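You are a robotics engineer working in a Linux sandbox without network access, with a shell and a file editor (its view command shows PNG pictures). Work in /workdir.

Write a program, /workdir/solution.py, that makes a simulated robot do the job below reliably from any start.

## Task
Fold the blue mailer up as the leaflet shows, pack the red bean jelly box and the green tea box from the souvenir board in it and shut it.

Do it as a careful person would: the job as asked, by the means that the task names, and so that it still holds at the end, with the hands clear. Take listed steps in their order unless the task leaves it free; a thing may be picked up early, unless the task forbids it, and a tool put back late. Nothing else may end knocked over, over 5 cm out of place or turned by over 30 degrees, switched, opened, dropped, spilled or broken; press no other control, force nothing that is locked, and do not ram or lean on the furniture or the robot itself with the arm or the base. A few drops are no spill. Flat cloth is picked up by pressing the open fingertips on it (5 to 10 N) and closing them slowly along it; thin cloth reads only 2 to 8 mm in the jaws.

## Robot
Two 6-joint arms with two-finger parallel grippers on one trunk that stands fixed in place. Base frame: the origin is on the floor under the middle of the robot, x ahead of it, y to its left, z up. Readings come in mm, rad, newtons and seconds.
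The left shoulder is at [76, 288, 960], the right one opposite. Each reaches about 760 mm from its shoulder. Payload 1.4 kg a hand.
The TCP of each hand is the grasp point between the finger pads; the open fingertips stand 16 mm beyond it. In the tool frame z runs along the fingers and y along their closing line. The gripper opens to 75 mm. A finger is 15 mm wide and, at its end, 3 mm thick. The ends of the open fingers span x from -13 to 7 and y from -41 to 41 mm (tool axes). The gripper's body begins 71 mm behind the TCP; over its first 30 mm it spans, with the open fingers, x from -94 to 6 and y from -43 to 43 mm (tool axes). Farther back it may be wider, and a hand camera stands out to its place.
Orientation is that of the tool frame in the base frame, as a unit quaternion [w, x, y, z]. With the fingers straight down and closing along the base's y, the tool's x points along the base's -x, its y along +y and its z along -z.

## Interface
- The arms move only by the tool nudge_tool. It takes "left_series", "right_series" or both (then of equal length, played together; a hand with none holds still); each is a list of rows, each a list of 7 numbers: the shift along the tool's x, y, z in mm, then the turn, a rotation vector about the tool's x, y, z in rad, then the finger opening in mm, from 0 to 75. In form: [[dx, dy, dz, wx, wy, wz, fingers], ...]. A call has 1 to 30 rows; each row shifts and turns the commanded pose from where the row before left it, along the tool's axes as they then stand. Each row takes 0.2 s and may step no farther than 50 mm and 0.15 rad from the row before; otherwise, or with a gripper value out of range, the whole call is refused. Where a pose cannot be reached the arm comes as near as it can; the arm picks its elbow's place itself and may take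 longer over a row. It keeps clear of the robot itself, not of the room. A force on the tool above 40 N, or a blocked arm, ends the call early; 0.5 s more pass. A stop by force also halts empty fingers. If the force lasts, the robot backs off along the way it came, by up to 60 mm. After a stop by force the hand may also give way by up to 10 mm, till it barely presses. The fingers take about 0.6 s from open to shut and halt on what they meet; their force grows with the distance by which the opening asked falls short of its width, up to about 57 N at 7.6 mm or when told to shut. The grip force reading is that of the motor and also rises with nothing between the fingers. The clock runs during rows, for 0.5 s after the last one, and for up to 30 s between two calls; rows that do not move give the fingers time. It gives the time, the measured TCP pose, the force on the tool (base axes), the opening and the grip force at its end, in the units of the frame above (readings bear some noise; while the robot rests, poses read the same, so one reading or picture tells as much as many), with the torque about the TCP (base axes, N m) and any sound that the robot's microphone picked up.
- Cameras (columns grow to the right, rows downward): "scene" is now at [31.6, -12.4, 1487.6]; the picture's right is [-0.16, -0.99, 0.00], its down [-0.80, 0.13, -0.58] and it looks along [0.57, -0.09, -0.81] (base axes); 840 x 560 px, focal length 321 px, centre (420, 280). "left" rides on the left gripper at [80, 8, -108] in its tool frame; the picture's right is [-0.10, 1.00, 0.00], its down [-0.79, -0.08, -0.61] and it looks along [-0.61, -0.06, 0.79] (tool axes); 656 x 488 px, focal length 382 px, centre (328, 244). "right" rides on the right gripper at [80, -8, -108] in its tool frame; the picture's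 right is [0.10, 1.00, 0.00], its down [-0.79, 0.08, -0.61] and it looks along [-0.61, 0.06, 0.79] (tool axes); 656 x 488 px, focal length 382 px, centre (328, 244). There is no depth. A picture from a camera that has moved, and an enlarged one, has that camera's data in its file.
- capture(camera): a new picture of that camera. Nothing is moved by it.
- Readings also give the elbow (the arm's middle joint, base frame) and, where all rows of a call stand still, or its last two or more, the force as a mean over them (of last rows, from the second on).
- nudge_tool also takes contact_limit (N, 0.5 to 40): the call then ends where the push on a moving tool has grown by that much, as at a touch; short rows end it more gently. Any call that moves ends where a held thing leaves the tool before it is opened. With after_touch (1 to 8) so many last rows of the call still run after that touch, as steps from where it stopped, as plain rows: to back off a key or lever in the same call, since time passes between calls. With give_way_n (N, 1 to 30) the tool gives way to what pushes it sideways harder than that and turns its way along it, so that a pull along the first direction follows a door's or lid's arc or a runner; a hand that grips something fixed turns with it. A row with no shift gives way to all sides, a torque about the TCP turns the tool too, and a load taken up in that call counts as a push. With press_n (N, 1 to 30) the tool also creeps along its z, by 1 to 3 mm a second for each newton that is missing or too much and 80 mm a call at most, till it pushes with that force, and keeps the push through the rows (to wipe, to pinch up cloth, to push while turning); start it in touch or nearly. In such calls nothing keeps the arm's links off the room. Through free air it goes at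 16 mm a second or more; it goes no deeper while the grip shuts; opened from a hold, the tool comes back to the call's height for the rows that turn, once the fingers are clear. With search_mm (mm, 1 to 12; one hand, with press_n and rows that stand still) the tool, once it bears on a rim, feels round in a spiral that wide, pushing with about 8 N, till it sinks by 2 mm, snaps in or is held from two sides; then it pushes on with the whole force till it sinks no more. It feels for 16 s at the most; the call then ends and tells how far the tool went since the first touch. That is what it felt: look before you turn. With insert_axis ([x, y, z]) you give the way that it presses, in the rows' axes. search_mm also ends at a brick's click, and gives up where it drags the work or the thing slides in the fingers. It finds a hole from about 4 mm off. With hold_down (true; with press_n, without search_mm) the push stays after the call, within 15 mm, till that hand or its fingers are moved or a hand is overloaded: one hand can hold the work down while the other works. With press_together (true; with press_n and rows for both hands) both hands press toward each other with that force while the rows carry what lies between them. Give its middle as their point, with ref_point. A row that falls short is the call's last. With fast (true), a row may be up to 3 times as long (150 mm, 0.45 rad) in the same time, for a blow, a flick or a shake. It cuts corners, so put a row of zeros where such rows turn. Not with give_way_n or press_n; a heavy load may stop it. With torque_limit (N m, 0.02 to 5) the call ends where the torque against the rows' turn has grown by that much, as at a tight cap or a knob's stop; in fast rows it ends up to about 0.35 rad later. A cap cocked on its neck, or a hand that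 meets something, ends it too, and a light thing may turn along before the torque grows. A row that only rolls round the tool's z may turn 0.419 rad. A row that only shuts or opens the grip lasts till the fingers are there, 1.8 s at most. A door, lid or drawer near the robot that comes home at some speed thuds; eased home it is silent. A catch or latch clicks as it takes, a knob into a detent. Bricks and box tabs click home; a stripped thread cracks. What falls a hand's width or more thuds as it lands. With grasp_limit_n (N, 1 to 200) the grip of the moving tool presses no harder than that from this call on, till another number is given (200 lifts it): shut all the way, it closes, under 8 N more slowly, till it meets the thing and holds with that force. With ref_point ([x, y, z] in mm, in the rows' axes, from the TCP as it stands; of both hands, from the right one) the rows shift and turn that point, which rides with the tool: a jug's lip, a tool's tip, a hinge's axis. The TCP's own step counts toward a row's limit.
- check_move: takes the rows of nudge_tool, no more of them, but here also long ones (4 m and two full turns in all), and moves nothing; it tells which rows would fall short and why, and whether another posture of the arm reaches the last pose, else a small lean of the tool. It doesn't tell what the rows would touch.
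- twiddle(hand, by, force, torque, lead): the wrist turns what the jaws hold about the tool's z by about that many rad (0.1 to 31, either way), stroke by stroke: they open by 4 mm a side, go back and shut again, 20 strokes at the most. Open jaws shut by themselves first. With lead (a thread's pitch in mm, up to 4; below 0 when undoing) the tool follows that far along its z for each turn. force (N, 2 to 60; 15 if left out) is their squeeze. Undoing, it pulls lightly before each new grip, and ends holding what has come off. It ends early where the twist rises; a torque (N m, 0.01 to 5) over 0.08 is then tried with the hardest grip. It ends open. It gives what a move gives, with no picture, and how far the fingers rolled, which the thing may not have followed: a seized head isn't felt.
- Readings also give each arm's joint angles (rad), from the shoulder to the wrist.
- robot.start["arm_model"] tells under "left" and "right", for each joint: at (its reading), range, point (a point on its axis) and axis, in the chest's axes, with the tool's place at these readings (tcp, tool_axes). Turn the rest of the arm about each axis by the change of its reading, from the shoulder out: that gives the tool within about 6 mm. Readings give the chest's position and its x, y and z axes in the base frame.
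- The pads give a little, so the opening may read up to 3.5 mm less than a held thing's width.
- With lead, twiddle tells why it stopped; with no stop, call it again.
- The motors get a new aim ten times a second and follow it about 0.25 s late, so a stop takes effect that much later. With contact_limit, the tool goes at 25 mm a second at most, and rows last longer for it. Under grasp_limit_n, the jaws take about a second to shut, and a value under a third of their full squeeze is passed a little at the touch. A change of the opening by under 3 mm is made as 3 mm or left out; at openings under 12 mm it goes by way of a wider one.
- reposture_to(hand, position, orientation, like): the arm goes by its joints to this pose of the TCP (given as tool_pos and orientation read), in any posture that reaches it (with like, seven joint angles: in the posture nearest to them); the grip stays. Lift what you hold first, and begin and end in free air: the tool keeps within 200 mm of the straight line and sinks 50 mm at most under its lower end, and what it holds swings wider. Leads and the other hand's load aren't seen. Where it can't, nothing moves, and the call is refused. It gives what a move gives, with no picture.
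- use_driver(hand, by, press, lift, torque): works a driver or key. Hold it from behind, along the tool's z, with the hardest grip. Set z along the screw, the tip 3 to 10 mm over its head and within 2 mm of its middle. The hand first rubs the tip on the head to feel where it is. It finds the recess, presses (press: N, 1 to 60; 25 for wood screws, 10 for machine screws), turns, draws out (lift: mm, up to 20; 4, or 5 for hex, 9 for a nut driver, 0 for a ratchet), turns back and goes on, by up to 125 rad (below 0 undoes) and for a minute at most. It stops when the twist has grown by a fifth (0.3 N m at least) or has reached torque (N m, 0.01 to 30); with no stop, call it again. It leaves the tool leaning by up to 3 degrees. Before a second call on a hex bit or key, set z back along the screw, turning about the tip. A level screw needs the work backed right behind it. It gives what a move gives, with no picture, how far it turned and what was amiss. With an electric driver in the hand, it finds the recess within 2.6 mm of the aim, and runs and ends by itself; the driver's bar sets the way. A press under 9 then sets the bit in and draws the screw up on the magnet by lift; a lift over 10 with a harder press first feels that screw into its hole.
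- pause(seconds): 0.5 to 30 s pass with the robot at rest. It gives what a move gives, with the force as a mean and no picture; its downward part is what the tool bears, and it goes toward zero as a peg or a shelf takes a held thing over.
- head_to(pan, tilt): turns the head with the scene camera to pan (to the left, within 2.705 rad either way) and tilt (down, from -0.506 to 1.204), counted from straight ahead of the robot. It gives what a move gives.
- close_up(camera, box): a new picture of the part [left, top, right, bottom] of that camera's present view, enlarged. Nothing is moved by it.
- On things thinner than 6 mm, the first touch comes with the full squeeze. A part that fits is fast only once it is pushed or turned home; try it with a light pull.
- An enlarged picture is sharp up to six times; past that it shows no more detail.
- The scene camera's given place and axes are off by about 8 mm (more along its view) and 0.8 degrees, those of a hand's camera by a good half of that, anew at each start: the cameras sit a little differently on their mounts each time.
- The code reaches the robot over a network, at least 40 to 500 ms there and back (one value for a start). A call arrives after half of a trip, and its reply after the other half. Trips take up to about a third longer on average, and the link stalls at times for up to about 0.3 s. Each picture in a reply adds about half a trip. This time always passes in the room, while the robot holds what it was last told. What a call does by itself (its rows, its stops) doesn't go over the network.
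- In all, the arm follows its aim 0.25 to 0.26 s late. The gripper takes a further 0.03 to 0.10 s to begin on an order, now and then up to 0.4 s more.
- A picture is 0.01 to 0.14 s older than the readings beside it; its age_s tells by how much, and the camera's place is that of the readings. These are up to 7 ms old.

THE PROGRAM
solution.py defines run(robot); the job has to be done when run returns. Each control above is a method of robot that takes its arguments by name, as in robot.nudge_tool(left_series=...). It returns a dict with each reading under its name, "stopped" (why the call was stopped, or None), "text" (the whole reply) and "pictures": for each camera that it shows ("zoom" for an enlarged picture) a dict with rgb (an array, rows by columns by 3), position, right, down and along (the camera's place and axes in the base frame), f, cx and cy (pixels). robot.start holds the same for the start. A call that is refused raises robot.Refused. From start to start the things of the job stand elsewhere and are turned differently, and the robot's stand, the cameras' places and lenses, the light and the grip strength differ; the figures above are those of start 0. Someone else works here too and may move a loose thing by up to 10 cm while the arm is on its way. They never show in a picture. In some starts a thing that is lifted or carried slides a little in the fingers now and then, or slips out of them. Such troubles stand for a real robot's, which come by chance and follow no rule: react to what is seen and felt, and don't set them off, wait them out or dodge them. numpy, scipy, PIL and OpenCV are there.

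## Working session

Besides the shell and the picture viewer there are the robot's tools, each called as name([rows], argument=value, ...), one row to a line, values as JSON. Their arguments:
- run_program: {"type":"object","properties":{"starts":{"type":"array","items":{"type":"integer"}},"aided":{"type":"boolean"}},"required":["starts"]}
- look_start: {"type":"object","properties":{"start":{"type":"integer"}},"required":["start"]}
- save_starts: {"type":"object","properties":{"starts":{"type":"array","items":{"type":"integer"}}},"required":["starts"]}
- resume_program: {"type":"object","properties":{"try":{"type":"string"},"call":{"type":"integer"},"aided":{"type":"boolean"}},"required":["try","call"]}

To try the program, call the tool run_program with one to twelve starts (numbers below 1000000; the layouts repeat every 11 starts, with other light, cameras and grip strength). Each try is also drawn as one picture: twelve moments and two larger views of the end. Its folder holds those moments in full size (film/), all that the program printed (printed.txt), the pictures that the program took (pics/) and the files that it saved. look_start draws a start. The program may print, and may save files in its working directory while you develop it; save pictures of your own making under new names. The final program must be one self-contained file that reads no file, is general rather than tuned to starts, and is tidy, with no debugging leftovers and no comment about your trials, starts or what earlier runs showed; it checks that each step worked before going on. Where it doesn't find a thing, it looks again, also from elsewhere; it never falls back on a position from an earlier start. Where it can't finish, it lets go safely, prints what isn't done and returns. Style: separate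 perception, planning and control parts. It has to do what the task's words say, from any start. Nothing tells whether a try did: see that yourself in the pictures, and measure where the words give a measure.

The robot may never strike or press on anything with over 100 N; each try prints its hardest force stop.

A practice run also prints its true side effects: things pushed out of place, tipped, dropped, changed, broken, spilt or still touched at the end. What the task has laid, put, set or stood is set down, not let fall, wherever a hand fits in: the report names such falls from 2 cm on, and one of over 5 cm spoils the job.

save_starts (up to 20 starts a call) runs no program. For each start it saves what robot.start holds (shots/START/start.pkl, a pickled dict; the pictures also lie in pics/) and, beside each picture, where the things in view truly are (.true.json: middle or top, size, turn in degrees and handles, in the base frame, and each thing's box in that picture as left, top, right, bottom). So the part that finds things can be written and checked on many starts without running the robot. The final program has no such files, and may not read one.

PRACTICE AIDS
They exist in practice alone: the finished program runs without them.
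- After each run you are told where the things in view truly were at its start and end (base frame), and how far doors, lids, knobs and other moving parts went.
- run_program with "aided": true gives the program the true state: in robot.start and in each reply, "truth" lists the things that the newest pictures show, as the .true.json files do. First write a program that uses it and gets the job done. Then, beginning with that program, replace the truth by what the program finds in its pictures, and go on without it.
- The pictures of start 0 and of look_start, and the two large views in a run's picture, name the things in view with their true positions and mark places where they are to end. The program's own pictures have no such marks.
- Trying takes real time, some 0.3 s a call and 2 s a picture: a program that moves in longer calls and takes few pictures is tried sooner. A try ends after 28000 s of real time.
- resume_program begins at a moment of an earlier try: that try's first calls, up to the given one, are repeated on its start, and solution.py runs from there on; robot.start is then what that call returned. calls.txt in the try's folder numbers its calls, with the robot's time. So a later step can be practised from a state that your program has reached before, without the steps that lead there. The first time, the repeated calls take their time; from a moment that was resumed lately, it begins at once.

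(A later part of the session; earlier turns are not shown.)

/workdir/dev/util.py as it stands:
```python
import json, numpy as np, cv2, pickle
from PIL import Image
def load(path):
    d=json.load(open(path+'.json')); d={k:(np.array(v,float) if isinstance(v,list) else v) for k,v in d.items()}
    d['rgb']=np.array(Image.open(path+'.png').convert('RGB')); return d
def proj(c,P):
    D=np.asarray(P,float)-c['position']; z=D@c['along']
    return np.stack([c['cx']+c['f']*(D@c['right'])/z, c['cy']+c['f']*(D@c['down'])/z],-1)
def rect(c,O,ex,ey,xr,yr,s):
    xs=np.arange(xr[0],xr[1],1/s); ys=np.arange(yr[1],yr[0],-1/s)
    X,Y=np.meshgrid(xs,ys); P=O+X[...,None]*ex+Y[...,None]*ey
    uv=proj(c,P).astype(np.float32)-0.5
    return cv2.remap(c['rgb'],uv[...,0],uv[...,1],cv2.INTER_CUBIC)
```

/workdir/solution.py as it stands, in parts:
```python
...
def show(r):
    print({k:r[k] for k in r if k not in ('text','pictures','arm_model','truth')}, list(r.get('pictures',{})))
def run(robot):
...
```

View /workdir/tmp/a.png

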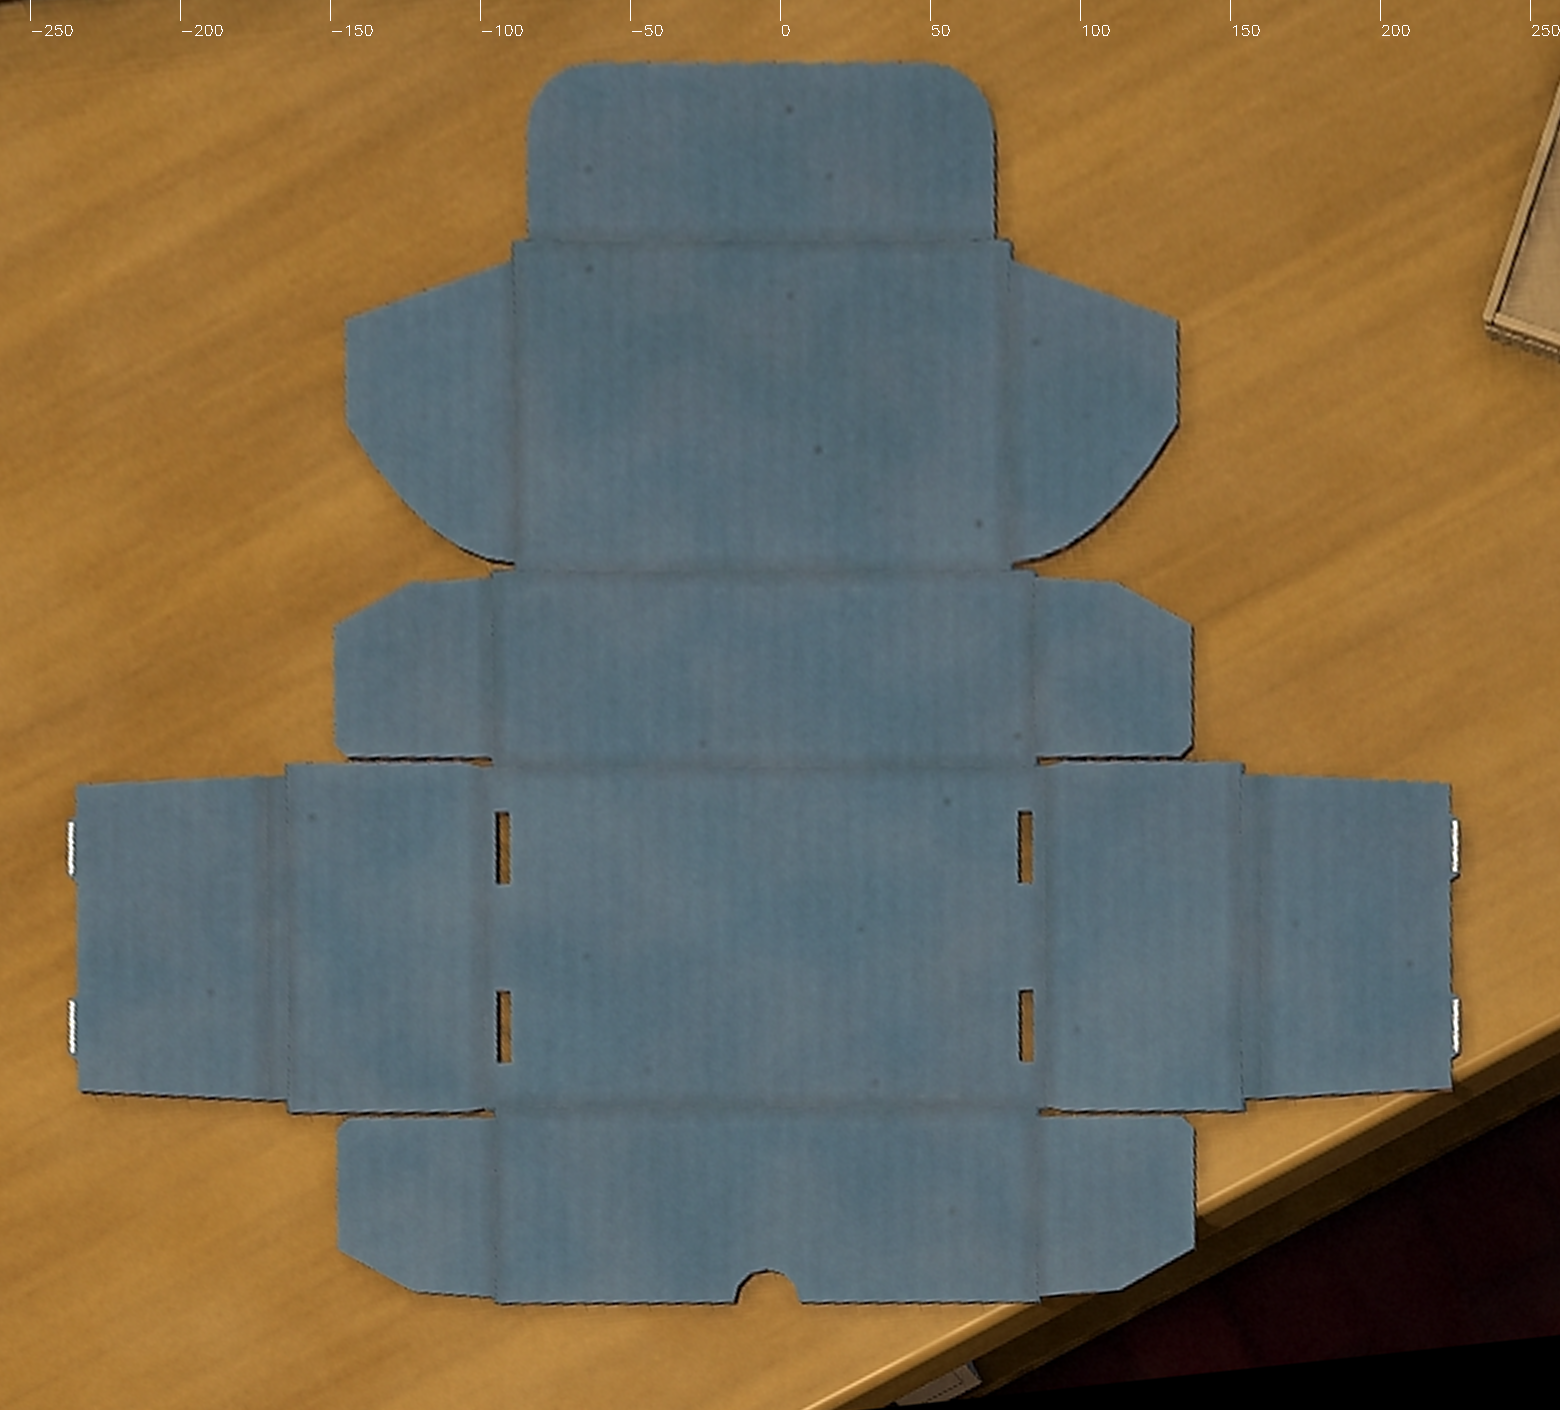

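```bash
cd /workdir; cat > dev/lib0.py <<'EOF'
import math, pickle, json
import numpy as np, cv2
from scipy.spatial.transform import Rotation as Rot
np.set_printoptions(precision=1, suppress=True, linewidth=200)
Z=np.array([0,0,1.]); X=np.array([1.,0,0]); Y=np.array([0,1.,0])
def unit(v):
    v=np.asarray(v,float); return v/np.linalg.norm(v)
def rot(axis,deg): return Rot.from_rotvec(unit(axis)*math.radians(deg)).as_matrix()
def quat_R(q): return Rot.from_quat([q[1],q[2],q[3],q[0]]).as_matrix()
def R_quat(R):
    q=Rot.from_matrix(R).as_quat(); return [q[3],q[0],q[1],q[2]]
def frame(z,x=None,y=None):
    z=unit(z)
    if x is not None:
        x=unit(np.asarray(x,float)-z*np.dot(x,z)); y=np.cross(z,x)
    else:
        y=unit(np.asarray(y,float)-z*np.dot(y,z)); x=np.cross(y,z)
    return np.column_stack([x,y,z])
DOWN=frame(-Z,x=-X)
IDX=[0,1,3,4,5,6]
def rodr(a,t):
    K=np.array([[0,-a[2],a[1]],[a[2],0,-a[0]],[-a[1],a[0],0]])
    return np.eye(3)+math.sin(t)*K+(1-math.cos(t))*K@K
class Kin:
    def __init__(s,m,chest=(0,0,960)):
        s.q0=np.array(m['at'])[IDX]; s.lim=np.array(m['range'])[IDX]
        s.pt=np.array(m['point'])[IDX]+chest; s.ax=np.array([unit(m['axis'][i]) for i in IDX])
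        s.p0=np.array(m['tcp'])+chest; s.R0=Rot.from_matrix(np.array(m['tool_axes']).T).as_matrix()
    def fk(s,q,jac=False):
        R=np.eye(3); t=np.zeros(3); P=[];A=[]
        for i in range(6):
            P.append(R@s.pt[i]+t); A.append(R@s.ax[i])
            Ri=rodr(s.ax[i],q[i]-s.q0[i]); t=t+R@(s.pt[i]-Ri@s.pt[i]); R=R@Ri
        p=R@s.p0+t; Rt=R@s.R0
        if not jac: return p,Rt
        P=np.array(P);A=np.array(A)
        return p,Rt,np.vstack([np.cross(A,p-P).T,A.T]),P
    def ik(s,p,R,q=None,it=40):
        q=(s.q0 if q is None else np.array(q)).copy(); W=np.array([1,1,1,200,200,200.])
        for _ in range(it):
            pc,Rc,J,_P=s.fk(q,True)
            e=np.r_[p-pc,Rot.from_matrix(R@Rc.T).as_rotvec()]*W
            if np.abs(e).max()<0.05: break
            J=J*W[:,None]; d=np.linalg.solve(J.T@J+25*np.eye(6),J.T@e)
            q=np.clip(q+d*min(1,0.5/np.abs(d).max()),s.lim[:,0],s.lim[:,1])
        return q,float(np.linalg.norm(e))
class Bot:
    def __init__(s,robot):
        s.r=robot; s.last=robot.start; s.log=[]
        s.cmd={h:s.pose(h) for h in ('left','right')}; s.grip={h:s.last[h+'_grip_width'] for h in s.cmd}
        s.grip={h:min(75,max(0,g)) for h,g in s.grip.items()}
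        s.truth={}; s.upd(robot.start)
    def pose(s,h): return np.array(s.last[h+'_tool_pos']),quat_R(s.last[h+'_orientation'])
    def upd(s,r):
        if 'left_tool_pos' in r: s.last=r
        for t in r.get('truth',[]): s.truth[t['name'].replace('blue mailer ','')]=t
        s.fresh=[t['name'].replace('blue mailer ','') for t in r.get('truth',[])]
        return r
    def rows(s,h,way):
        p,R=s.cmd[h]; out=[]
        for (p1,R1,g) in way:
            out.append(list(R.T@(p1-p))+list(Rot.from_matrix(R.T@R1).as_rotvec())+[float(g)]); p,R=p1,R1
        return out
    def dense(s,h,way,step,turn,n=None):
        p,R=s.cmd[h]; g=s.grip[h]; out=[]
        for k,w in enumerate(way):
            p1=np.array(w[0],float) if w[0] is not None else p; R1=w[1] if len(w)>1 and w[1] is not None else R; g1=w[2] if len(w)>2 else g
            rv=Rot.from_matrix(R.T@R1).as_rotvec()
            m=max(1,math.ceil(np.linalg.norm(p1-p)/step),math.ceil(np.linalg.norm(rv)/turn))
            for i in range(1,m+1): out.append((p+(p1-p)*i/m,R@Rot.from_rotvec(rv*i/m).as_matrix(),g1))
            p,R,g=p1,R1,g1
        return out
    def go(s,left=None,right=None,step=40,turn=0.14,wait=0,**kw):
        W={h:s.dense(h,w,step,turn) for h,w in (('left',left),('right',right)) if w}
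        n=max(len(w) for w in W.values())+wait
        for h in W: W[h]+= [W[h][-1]]*(n-len(W[h]))
        for a in range(0,n,30):
            r=s.upd(s.r.nudge_tool(**{h+'_series':s.rows(h,W[h][a:a+30]) for h in W},**kw))
            for h in W:
                w=W[h][a:a+30][-1]; s.cmd[h]=(w[0],w[1]); s.grip[h]=w[2]
            if r['stopped']:
                print('STOP',r['stopped'])
                for h in W: s.cmd[h]=s.pose(h)
                break
        return r
    def show(s,tag,*hs):
        for h in hs:
            p,R=s.pose(h); c,Rc=s.cmd[h]
            print(f"{tag} t={s.last['time_s']} {h[0]} p={p} err={p-c} rerr={np.degrees(Rot.from_matrix(R@Rc.T).as_rotvec())} F={np.array(s.last[h+'_force'])} g={s.last[h+'_grip_width']}/{s.last[h+'_grasp_force']}")
    def angles(s,tag=''):
        print(tag,'  '.join(f"{''.join(w[0] for w in n.split()).upper() if ' ' in n else n}={s.truth[n]['now']:.0f}" for n in sorted(s.fresh) if 'now' in s.truth[n]), '| M',s.truth['blue mailer']['centre'],s.truth['blue mailer']['yaw'],s.truth['blue mailer'].get('tilt'))
    def cap(s,cam): return s.upd(s.r.capture(camera=cam))['pictures'][cam]
    def zoom_at(s,cam,c,P,half):
        D=np.asarray(P)-np.array(c['position']); z=D@np.array(c['along']); u=c['cx']+c['f']*(D@np.array(c['right']))/z; v=c['cy']+c['f']*(D@np.array(c['down']))/z
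        h=c['f']*half/z; H,Wd=c['rgb'].shape[:2]
        box=[max(0,u-h*Wd/H),max(0,v-h),min(Wd,u+h*Wd/H),min(H,v+h)]
        return s.upd(s.r.close_up(camera=cam,box=[int(b) for b in box]))['pictures']['zoom']
EOF
cat > dev/e1.py <<'EOF'
def run(robot):
    b=Bot(robot)
    b.upd(robot.head_to(pan=0.3,tilt=0.9))
    c=b.cap('scene'); C=np.array(c['position']); al=np.array(c['along'])
    K=Kin(robot.start['arm_model']['left'])
    P=np.array([420,150,1020.])
    v=unit(P-C)
    z=unit(np.cross(v,Z)); 
    z=frame(v,x=[0.5,-1,0])[:,0]
    for name,R,g in (('a',frame(z,x=v),75),('b',frame(z,x=v),0),('c',frame(z,y=v),0),('d',frame(z,y=-v),0)):
        q,e=K.ik(P,R); print(name,q,e)
        if e>5: continue
        b.go(left=[(P,R,g)],wait=4); b.show(name,'left')
        b.zoom_at('scene',c,P-z*90,130)
        b.zoom_at('scene',c,P-z*30,70)
        pickle.dump({k:v for k,v in b.last.items() if k!='pictures'},open(f'st_{name}.pkl','wb'))
        b.cap('left')
EOF
cat dev/lib0.py dev/e1.py > solution.py
```

```text
(no output)
```

run_program(starts=[3], aided=true)

```text
start 3: the program ran to its end; ended at 14 s after 14 calls; force stops 0; side effects: none; picture: runs/004_start3/film.png
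truly, at the start (base frame, mm): blue mailer middle [460.0, 40.0, 743.0], turned -128.0 degrees; red bean jelly box middle [440.0, -352.0, 758.0], turned -147.0 degrees; blue mailer inside top [463.0, 37.0, 744.0], turned -128.0 degrees; green tea box middle [492.0, -430.0, 757.0], turned -147.0 degrees; blue mailer left front ear middle [462.0, 184.0, 743.0], turned to -0.0 degrees (shut 90.0, open 0.0); blue mailer front wall middle [390.0, 94.0, 743.0], turned to 0.0 degrees (shut 90.0, open 0.0); souvenir board middle [467.0, -393.0, 746.0], turned -147.0 degrees; blue mailer left inner wall middle [582.0, 195.0, 743.0], turned to 0.0 degrees (shut 90.0, open 0.0); blue mailer left wall top middle [560.0, 167.0, 743.0], turned to 0.0 degrees (shut 90.0, open 0.0); blue mailer left outer wall middle [538.0, 139.0, 743.0], turned to -0.0 degrees (shut 90.0, open 0.0)
truly, at the end (base frame, mm): blue mailer middle [460.0, 40.0, 743.0], turned -128.0 degrees; red bean jelly box middle [440.0, -352.0, 758.0], turned -147.0 degrees; blue mailer inside top [463.0, 37.0, 744.0], turned -128.0 degrees; green tea box middle [492.0, -430.0, 757.0], turned -147.0 degrees; blue mailer front wall middle [390.0, 94.0, 743.0], turned to 0.0 degrees (shut 90.0, open 0.0); blue mailer left front ear middle [462.0, 184.0, 743.0], turned to -0.0 degrees (shut 90.0, open 0.0); blue mailer left outer wall middle [538.0, 139.0, 743.0], turned to -0.0 degrees (shut 90.0, open 0.0); blue mailer left wall top middle [560.0, 167.0, 743.0], turned to 0.0 degrees (shut 90.0, open 0.0); blue mailer right front ear middle [320.0, 3.0, 743.0], turned to -0.0 degrees (shut 90.0, open 0.0); blue mailer left inner wall middle [582.0, 195.0, 743.0], turned to 0.0 degrees (shut 90.0, open 0.0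); blue mailer back wall middle [530.0, -15.0, 743.0], turned to -0.0 degrees (shut 90.0, open 0.0); blue mailer right outer wall middle [382.0, -60.0, 743.0], turned to -0.0 degrees (shut 90.0, open 0.0); blue mailer left back ear middle [600.0, 76.0, 743.0], turned to 0.0 degrees (shut 90.0, open 0.0); blue mailer right wall top middle [360.0, -88.0, 743.0], turned to 0.0 degrees (shut 90.0, open 0.0); blue mailer right back ear middle [458.0, -105.0, 743.0], turned to 0.0 degrees (shut 90.0, open 0.0); blue mailer right inner wall middle [339.0, -115.0, 743.0], turned to 0.0 degrees (shut 90.0, open 0.0)
truly, parts that move: blue mailer left front ear turns from 90 (shut) to 0 (open) degrees: -0 at the start, -0 to -0 on the way, -0 at the end; blue mailer front wall turns from 90 (shut) to 0 (open) degrees: 0 at the start, 0 to 0 on the way, 0 at the end; blue mailer left inner wall turns from 90 (shut) to 0 (open) degrees: 0 at the start, 0 to 0 on the way, 0 at the end; blue mailer left wall top turns from 90 (shut) to 0 (open) degrees: 0 at the start, 0 to 0 on the way, 0 at the end; blue mailer left outer wall turns from 90 (shut) to 0 (open) degrees: -0 at the start, -0 to -0 on the way, -0 at the end; blue mailer right front ear turns from 90 (shut) to 0 (open) degrees: -0 at the start, -0 to -0 on the way, -0 at the end; blue mailer left back ear turns from 90 (shut) to 0 (open) degrees: 0 at the start, 0 to 0 on the way, 0 at the end; blue mailer back wall turns from 90 (shut) to 0 (open) degrees: -0 at the start, -0 to -0 on the way, -0 at the end
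a [ 0.   0.1  2.6 -1.3  0.4 -0.5] 0.004653320457769767
a t=6.7 l p=[ 419.9  152.9 1019.5] err=[-0.1  2.9 -0.5] rerr=[0.1 0.2 0.7] F=[-2.5 -0.2  1.4] g=75.0/0.1
b [ 0.   0.1  2.6 -1.3  0.4 -0.5] 0.004653320457769767
b t=9.4 l p=[ 419.3  151.8 1019.4] err=[-0.7  1.8 -0.6] rerr=[0.1 0.3 0.4] F=[-2.   0.2 -0.5] g=0.0/36.6
c [-0.1  0.3  2.4 -1.3  0.4  1.1] 0.0006599168426969981
c t=13.8 l p=[ 418.3  148.2 1020.3] err=[-1.7 -1.8  0.3] rerr=[-0.1  0.3 -0. ] F=[-3.2 -0.9  1.2] g=0.0/36.6
d [-0.1  1.   3.  -1.5  0.   2.1] 325.43823941007065
```

```bash
cd /workdir; ls runs/004_start3/pics; cat > dev/mont.py <<'EOF'
import sys, numpy as np, glob
from PIL import Image, ImageDraw
def mont(files,out,cols=2,w=840):
    ims=[]
    for f in files:
        im=Image.open(f).convert('RGB'); im.thumbnail((w,int(w*0.7))) if im.width>w or im.height>w*0.7 else None
        t=Image.new('RGB',(w,int(w*0.68))); t.paste(im,(0,0)); ImageDraw.Draw(t).text((3,3),f.split('/')[-1],fill=(255,255,0)); ims.append(np.array(t))
    while len(ims)%cols: ims.append(ims[0]*0)
    Image.fromarray(np.vstack([np.hstack(ims[i:i+cols]) for i in range(0,len(ims),cols)])).save(out)
if __name__=='__main__':
    mont(sys.argv[3:],'/workdir/tmp/m.png',int(sys.argv[1]),int(sys.argv[2]))
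EOF
python3 dev/mont.py 2 840 runs/004_start3/pics/*zoom.png
```

```text
000_left.json
000_left.png
000_right.json
000_right.png
000_scene.json
000_scene.png
002_scene.json
002_scene.png
004_zoom.json
004_zoom.png
005_zoom.json
005_zoom.png
007_left.json
007_left.png
009_zoom.json
009_zoom.png
010_zoom.json
010_zoom.png
011_left.json
011_left.png
014_zoom.json
014_zoom.png
015_zoom.json
015_zoom.png
016_left.json
016_left.png
```

View /workdir/tmp/m.png

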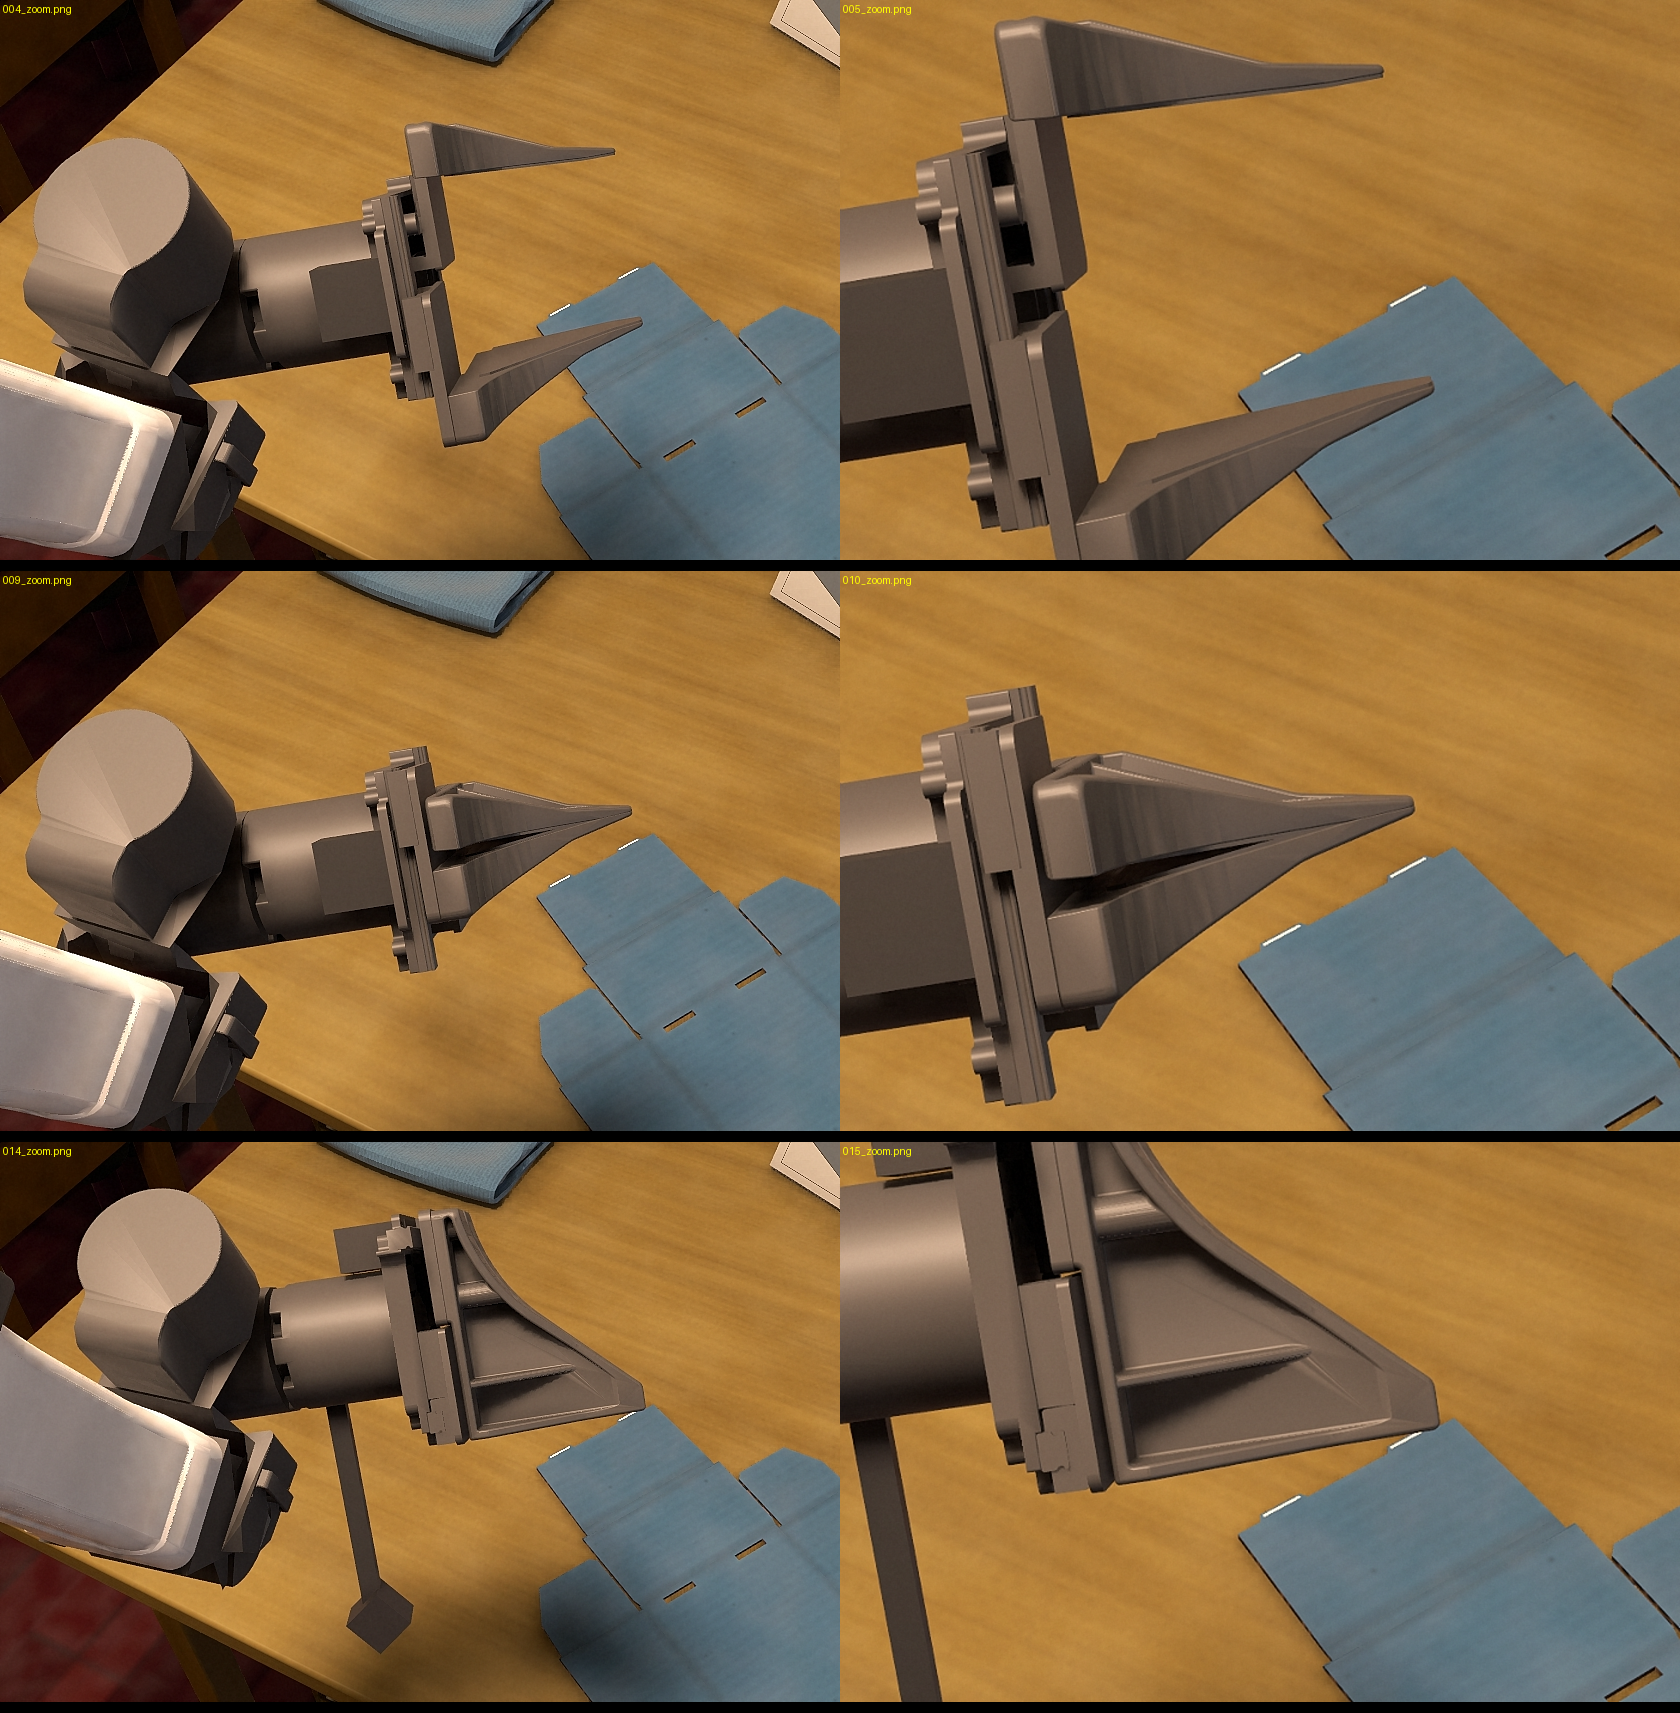

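```bash
cd /workdir; python3 - <<'EOF'
import sys; sys.path.insert(0,'dev')
from util import *; from lib0 import *
def grid(im,xr,yr,s):
    for x in range(int(np.ceil(xr[0]/20))*20,xr[1],20):
        u=int((x-xr[0])*s); cv2.line(im,(u,0),(u,im.shape[0]),(255,255,255) if x==0 else (120,200,120),1); cv2.putText(im,str(x),(u+2,12),0,0.4,(255,255,255))
    for y in range(int(np.ceil(yr[0]/20))*20,yr[1],20):
        v=int((yr[1]-y)*s); cv2.line(im,(0,v),(im.shape[1],v),(255,255,255) if y==0 else (120,200,120),1); cv2.putText(im,str(y),(2,v-2),0,0.4,(255,255,255))
    return im
out=[]
st=pickle.load(open('runs/004_start3/st_c.pkl','rb')); p=np.array(st['left_tool_pos']); R=quat_R(st['left_orientation'])
c=load('runs/004_start3/pics/014_zoom'); out.append(grid(rect(c,p,R[:,2],-R[:,0],(-240,40),(-110,110),3),(-240,40),(-110,110),3))
st=pickle.load(open('runs/004_start3/st_b.pkl','rb')); p=np.array(st['left_tool_pos']); R=quat_R(st['left_orientation'])
c=load('runs/004_start3/pics/009_zoom'); out.append(grid(rect(c,p-R[:,0]*40,R[:,2],-R[:,1],(-240,40),(-110,110),3),(-240,40),(-110,110),3))
c=load('runs/004_start3/pics/010_zoom'); o2=[grid(rect(c,p-R[:,0]*3,R[:,2],-R[:,1],(-100,40),(-40,40),6),(-100,40),(-40,40),6)]
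st=pickle.load(open('runs/004_start3/st_c.pkl','rb')); p=np.array(st['left_tool_pos']); R=quat_R(st['left_orientation'])
c=load('runs/004_start3/pics/015_zoom'); o2.insert(0,grid(rect(c,p,R[:,2],-R[:,0],(-100,40),(-20,60),6),(-100,40),(-20,60),6))
Image.fromarray(np.vstack([np.hstack(out),np.hstack(o2)])).save('tmp/a.png')
EOF
```

```text
(no output)
```

View /workdir/tmp/a.png

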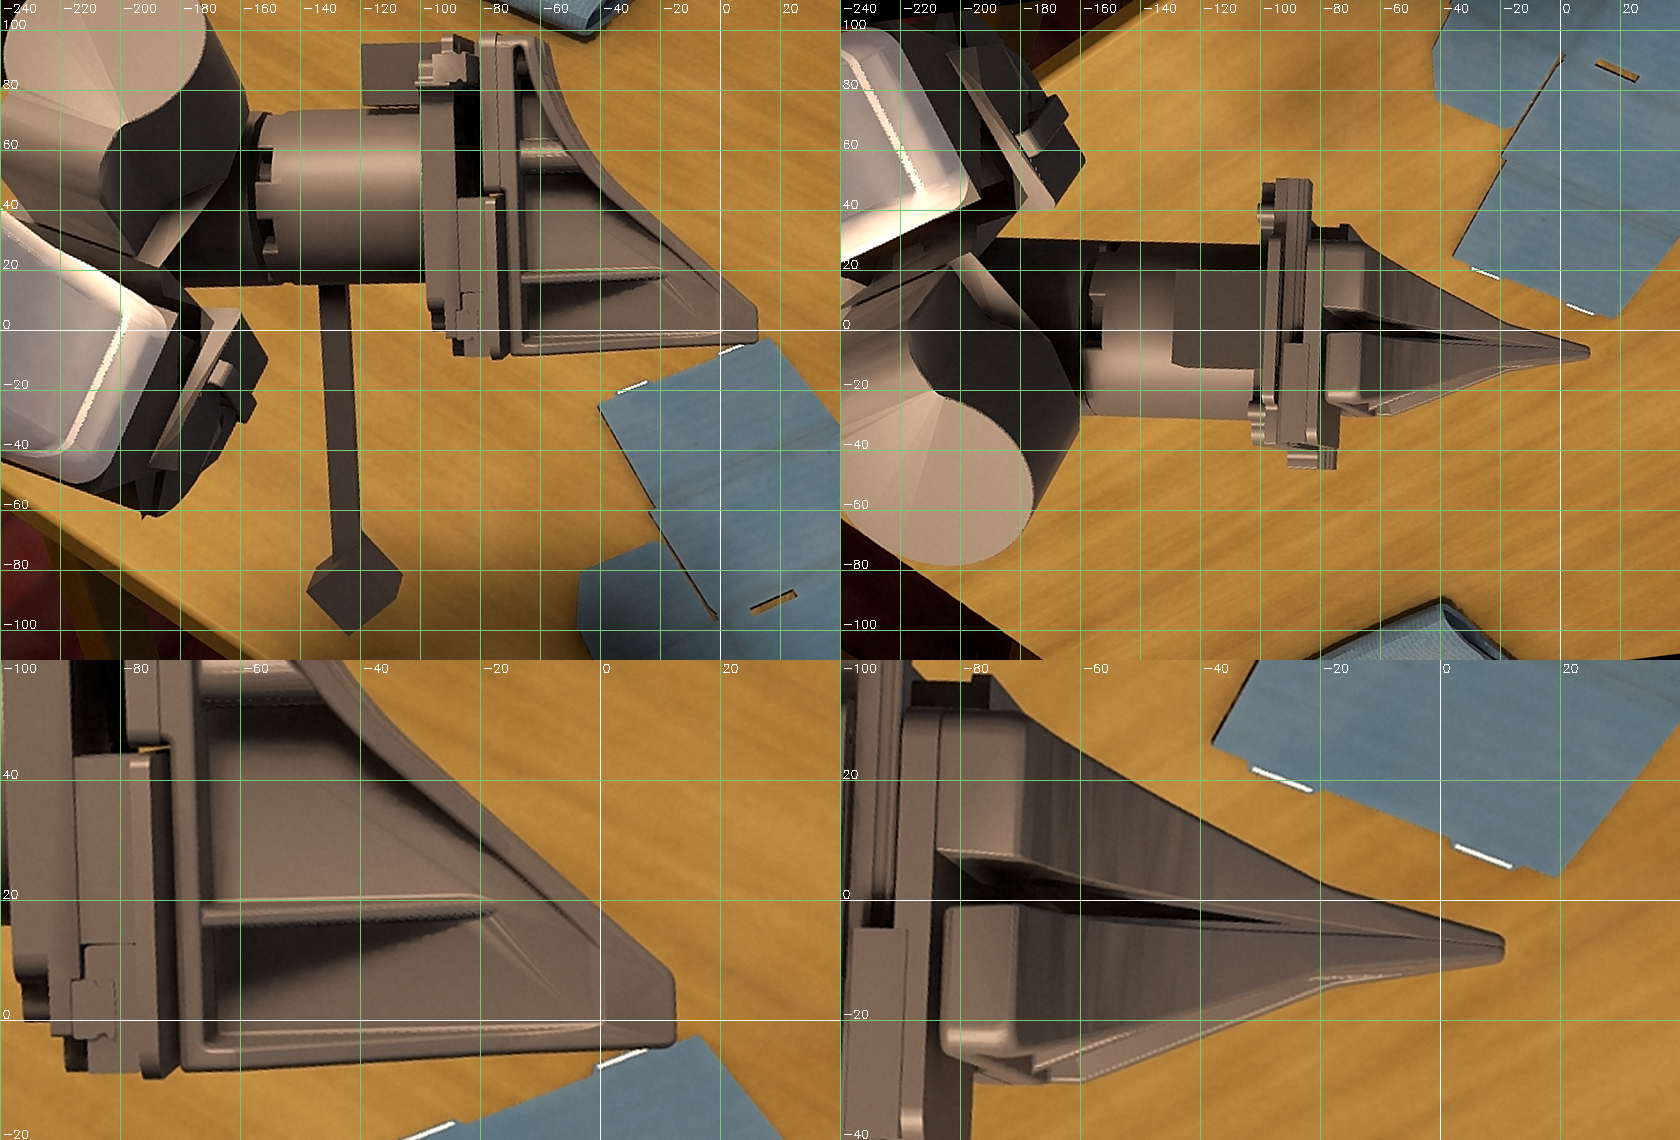

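```bash
cd /workdir; cat >> dev/lib0.py <<'EOF'
class MF:
    def __init__(s,t):
        a=math.radians(t['yaw']); s.ex=np.array([math.cos(a),math.sin(a),0]); s.ey=np.array([-math.sin(a),math.cos(a),0])
        s.O=np.array([t['centre'][0],t['centre'][1],t['centre'][2]-1.5]); s.R=np.column_stack([s.ex,s.ey,Z])
    def __call__(s,x,y,z=0): return s.O+s.R@[x,y,z]
    def d(s,x,y,z=0): return s.R@[x,y,z]
    def loc(s,P): return s.R.T@(P-s.O)
def tcp(tip,R,off=(0,0,16)): return np.asarray(tip)-R@np.array(off,float)
def snap(b,P,half=150):
    if not hasattr(b,'sc'): b.sc=b.cap('scene')
    return b.zoom_at('scene',b.sc,P,half)
EOF
cat > dev/e2.py <<'EOF'
def run(robot):
    b=Bot(robot); M=MF(b.truth['blue mailer'])
    b.upd(robot.head_to(pan=0.3,tilt=1.0))
    Rr=frame(rot([1,-1,0],25)@-Z,x=[-1,-1,0])
    print(Rr[:,2])
    g=40; off=(0,0,16)
    Rl=frame(M.d(1,0,-1),x=M.d(0,-1,0))
    lo=-np.sign(Rl[2,1]); off=(0,lo*(g/2+2.5),16); print('lo',lo)
    KL=Kin(robot.start['arm_model']['left']); KR=Kin(robot.start['arm_model']['right'])
    print(KL.ik(tcp(M(-245,0,0),Rl,off),Rl),KR.ik(tcp(M(60,0,0),Rr),Rr))
    b.go(left=[(tcp(M(-245,0,150),Rl,off),Rl,g),(tcp(M(-245,0,25),Rl,off),Rl,g)],right=[(tcp(M(60,0,150),Rr),Rr,0),(tcp(M(60,0,25),Rr),Rr,0)])
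    b.show('above','left','right')
    for i in range(14):
        b.go(right=[(tcp(M(60,0,16-2*i),Rr),Rr,0)]); b.show(f'r{16-2*i}','right'); print(M.loc(b.pose('right')[0]+b.pose('right')[1][:,2]*16))
        if b.last['right_force'][2]>9: break
    for i in range(14):
        b.go(left=[(tcp(M(-245,0,16-2*i),Rl,off),Rl,g)]); b.show(f'l{16-2*i}','left'); print(M.loc(b.pose('left')[0]+b.pose('left')[1]@off))
        if b.last['left_force'][2]>5: break
    z=16-2*i
    snap(b,M(-230,0),80); b.cap('left')
    for x in range(-243,-215,3):
        b.go(left=[(tcp(M(x,0,z),Rl,off),Rl,g)]); b.show(f'x{x}','left'); print(M.loc(b.pose('left')[0]+b.pose('left')[1]@off)); b.angles()
    snap(b,M(-230,0),80); b.cap('left')
    for k in range(1,8):
        b.go(left=[(tcp(M(x+k*0.5,0,z+3*k),Rl,off),Rl,g)]); b.show(f'up{k}','left'); print(M.loc(b.pose('left')[0]+b.pose('left')[1]@off)); b.angles()
    snap(b,M(-230,0),80); b.cap('left')
EOF
cat dev/lib0.py dev/e2.py > solution.py
```

```text
(no output)
```

run_program(starts=[0], aided=true)

```text
start 0: the program ran to its end; ended at 57 s after 54 calls; force stops 0; side effects: parcel is still touched; picture: runs/005_start0/film.png
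truly, at the start (base frame, mm): blue mailer middle [442.0, 122.0, 744.0], turned -74.0 degrees; red bean jelly box middle [491.0, -261.0, 760.0], turned -116.0 degrees; blue mailer inside top [446.0, 123.0, 746.0], turned -74.0 degrees; green tea box middle [579.0, -303.0, 759.0], turned -116.0 degrees; blue mailer front wall middle [357.0, 97.0, 744.0], turned to 0.0 degrees (shut 90.0, open 0.0); blue mailer right front ear middle [390.0, -13.0, 744.0], turned to -0.0 degrees (shut 90.0, open 0.0); blue mailer left front ear middle [326.0, 208.0, 744.0], turned to -0.0 degrees (shut 90.0, open 0.0); blue mailer right outer wall middle [477.0, 1.0, 744.0], turned to -0.0 degrees (shut 90.0, open 0.0); blue mailer left outer wall middle [407.0, 243.0, 744.0], turned to -0.0 degrees (shut 90.0, open 0.0); blue mailer right wall top middle [487.0, -33.0, 744.0], turned to 0.0 degrees (shut 90.0, open 0.0); blue mailer left wall top middle [397.0, 277.0, 744.0], turned to 0.0 degrees (shut 90.0, open 0.0); blue mailer back wall middle [528.0, 147.0, 744.0], turned to -0.0 degrees (shut 90.0, open 0.0); blue mailer right inner wall middle [497.0, -67.0, 744.0], turned to 0.0 degrees (shut 90.0, open 0.0); blue mailer left inner wall middle [387.0, 311.0, 744.0], turned to 0.0 degrees (shut 90.0, open 0.0); blue mailer right back ear middle [558.0, 36.0, 744.0], turned to 0.0 degrees (shut 90.0, open 0.0); blue mailer left back ear middle [494.0, 257.0, 744.0], turned to 0.0 degrees (shut 90.0, open 0.0)
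truly, at the end (base frame, mm): blue mailer middle [445.0, 116.0, 744.0], turned -73.0 degrees; blue mailer inside top [449.0, 117.0, 746.0], turned -73.0 degrees; green tea box middle [579.0, -303.0, 759.0], turned -116.0 degrees; blue mailer left inner wall middle [387.0, 305.0, 744.0], turned to 0.0 degrees (shut 90.0, open 0.0); blue mailer left wall top middle [397.0, 271.0, 744.0], turned to 0.0 degrees (shut 90.0, open 0.0); blue mailer right outer wall middle [482.0, -4.0, 744.0], turned to 0.0 degrees (shut 90.0, open 0.0); blue mailer left outer wall middle [408.0, 237.0, 744.0], turned to -0.0 degrees (shut 90.0, open 0.0); blue mailer front wall middle [360.0, 90.0, 744.0], turned to 0.0 degrees (shut 90.0, open 0.0); blue mailer right front ear middle [395.0, -20.0, 744.0], turned to 0.0 degrees (shut 90.0, open 0.0); blue mailer right wall top middle [493.0, -39.0, 744.0], turned to 0.0 degrees (shut 90.0, open 0.0); blue mailer right back ear middle [563.0, 32.0, 744.0], turned to 0.0 degrees (shut 90.0, open 0.0); blue mailer back wall middle [530.0, 142.0, 744.0], turned to -0.0 degrees (shut 90.0, open 0.0); blue mailer left back ear middle [495.0, 252.0, 744.0], turned to 0.0 degrees (shut 90.0, open 0.0); blue mailer right inner wall middle [503.0, -72.0, 744.0], turned to 0.0 degrees (shut 90.0, open 0.0); blue mailer left front ear middle [327.0, 200.0, 744.0], turned to 0.0 degrees (shut 90.0, open 0.0); blue mailer right lid wing middle [645.0, 67.0, 744.0], turned to 0.0 degrees (shut 90.0, open 0.0)
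truly, parts that move: blue mailer front wall turns from 90 (shut) to 0 (open) degrees: 0 at the start, 0 to 0 on the way, 0 at the end; blue mailer right front ear turns from 90 (shut) to 0 (open) degrees: -0 at the start, -0 to -0 on the way, 0 at the end; blue mailer left front ear turns from 90 (shut) to 0 (open) degrees: -0 at the start, -0 to -0 on the way, 0 at the end; blue mailer right outer wall turns from 90 (shut) to 0 (open) degrees: -0 at the start, -0 to -0 on the way, 0 at the end; blue mailer left outer wall turns from 90 (shut) to 0 (open) degrees: -0 at the start, -0 to -0 on the way, -0 at the end; blue mailer right wall top turns from 90 (shut) to 0 (open) degrees: 0 at the start, 0 to 0 on the way, 0 at the end; blue mailer left wall top turns from 90 (shut) to 0 (open) degrees: 0 at the start, 0 to 0 on the way, 0 at the end; blue mailer back wall turns from 90 (shut) to 0 (open) degrees: -0 at the start, -0 to -0 on the way, -0 at the end
 744.0] -74.0 0
x-222 t=45.5 l p=[384.4 347.3 768.4] err=[ 2.3 16.3  8.7] rerr=[ 1.3 -0.1  1.4] F=[ 0.1 10.8  8.7] g=39.8/0.1
[-237.6    6.8   -1.2]
 BW=-0  FW=0  LBE=0  LFE=0  LIW=-0  LOW=0  LWT=-0  RBE=0  RFE=0  RIW=0  ROW=0  RWT=-0 | M [442.0, 122.0, 744.0] -74.0 0
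x-219 t=46.5 l p=[386.2 344.4 768.6] err=[ 3.3 16.3  8.9] rerr=[ 1.4 -0.1  1.4] F=[2.6 9.6 3.3] g=40.0/0.0
[-234.4    7.8   -1. ]
 BW=-0  FW=0  LBE=0  LFE=0  LIW=-0  LOW=0  LWT=-0  RBE=0  RFE=0  RIW=0  ROW=0  RWT=-0 | M [442.0, 122.0, 744.0] -74.0 0
x-216 t=47.6 l p=[387.5 342.3 768.4] err=[ 3.8 17.1  8.7] rerr=[ 1.4 -0.2  1.5] F=[0.  9.2 6.2] g=39.8/0.1
[-232.     8.5   -1.2]
 BW=-0  FW=0  LBE=0  LFE=-0  LIW=-0  LOW=0  LWT=-0  RBE=0  RFE=0  RIW=-0  ROW=0  RWT=-0 | M [442.0, 122.0, 744.0] -74.0 0
up1 t=49.7 l p=[387.7 341.  768.4] err=[ 3.8 16.3  5.7] rerr=[ 1.6 -0.2  1.3] F=[-0.2  9.6  4.8] g=39.8/0.1
[-230.8    8.4   -1.2]
 BW=-0  FW=0  LBE=0  LFE=0  LIW=-0  LOW=0  LWT=-0  RBE=0  RFE=0  RIW=0  ROW=0  RWT=-0 | M [442.0, 122.0, 744.0] -74.0 0
up2 t=50.7 l p=[388.1 337.4 768.7] err=[ 4.1 13.1  3. ] rerr=[ 1.5 -0.5  0.9] F=[1.8 7.6 3.3] g=39.8/0.1
[-227.1    7.9   -0.9]
 BW=-0  FW=0  LBE=0  LFE=0  LIW=-0  LOW=0  LWT=-0  RBE=0  RFE=0  RIW=0  ROW=0  RWT=-0 | M [442.0, 122.0, 744.0] -74.0 0
up3 t=51.8 l p=[386.  331.8 769. ] err=[1.9 8.  0.3] rerr=[1.1 0.  0.2] F=[ 2.9  4.4 -0.2] g=40.0/0.1
[-222.2    4.1   -0.6]
 BW=-0  FW=0  LBE=0  LFE=0  LIW=0  LOW=0  LWT=0  RBE=0  RFE=0  RIW=0  ROW=0  RWT=0 | M [444.0, 118.0, 744.0] -73.0 0
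up4 t=52.9 l p=[385.  330.1 769.1] err=[ 0.7  6.8 -2.6] rerr=[1.  0.2 0.3] F=[ 3.   4.2 -0.5] g=40.0/0.1
[-220.8    2.6   -0.5]
 BW=-0  FW=0  LBE=0  LFE=0  LIW=0  LOW=0  LWT=0  RBE=0  RFE=0  RIW=0  ROW=0  RWT=0 | M [445.0, 117.0, 744.0] -73.0 0
up5 t=53.9 l p=[384.  329.1 769.3] err=[-0.4  6.3 -5.4] rerr=[0.9 0.3 0.1] F=[ 2.1  2.2 -2.5] g=40.0/0.3
[-220.1    1.3   -0.3]
 BW=-0  FW=0  LBE=0  LFE=0  LIW=0  LOW=0  LWT=0  RBE=0  RFE=0  RIW=0  ROW=0  RWT=0 | M [445.0, 116.0, 744.0] -73.0 0
up6 t=55.0 l p=[383.6 327.8 771.8] err=[-1.   5.5 -5.9] rerr=[ 0.9  0.4 -0.1] F=[ 2.5  3.  -2.1] g=40.0/0.1
[-219.     0.5    2.2]
 BW=-0  FW=0  LBE=0  LFE=0  LIW=0  LOW=-0  LWT=0  RBE=0  RFE=0  RIW=0  ROW=0  RWT=0 | M [445.0, 116.0, 744.0] -73.0 0
up7 t=56.0 l p=[383.8 326.7 775.4] err=[-0.9  4.9 -5.3] rerr=[ 0.8  0.3 -0.3] F=[ 2.6  2.4 -2.6] g=40.0/0.0
[-217.8    0.5    5.8]
 BW=-0  FW=0  LBE=0  LFE=0  LIW=0  LOW=-0  LWT=0  RBE=0  RFE=0  RIW=0  ROW=0  RWT=0 | M [445.0, 116.0, 744.0] -73.0 0
```

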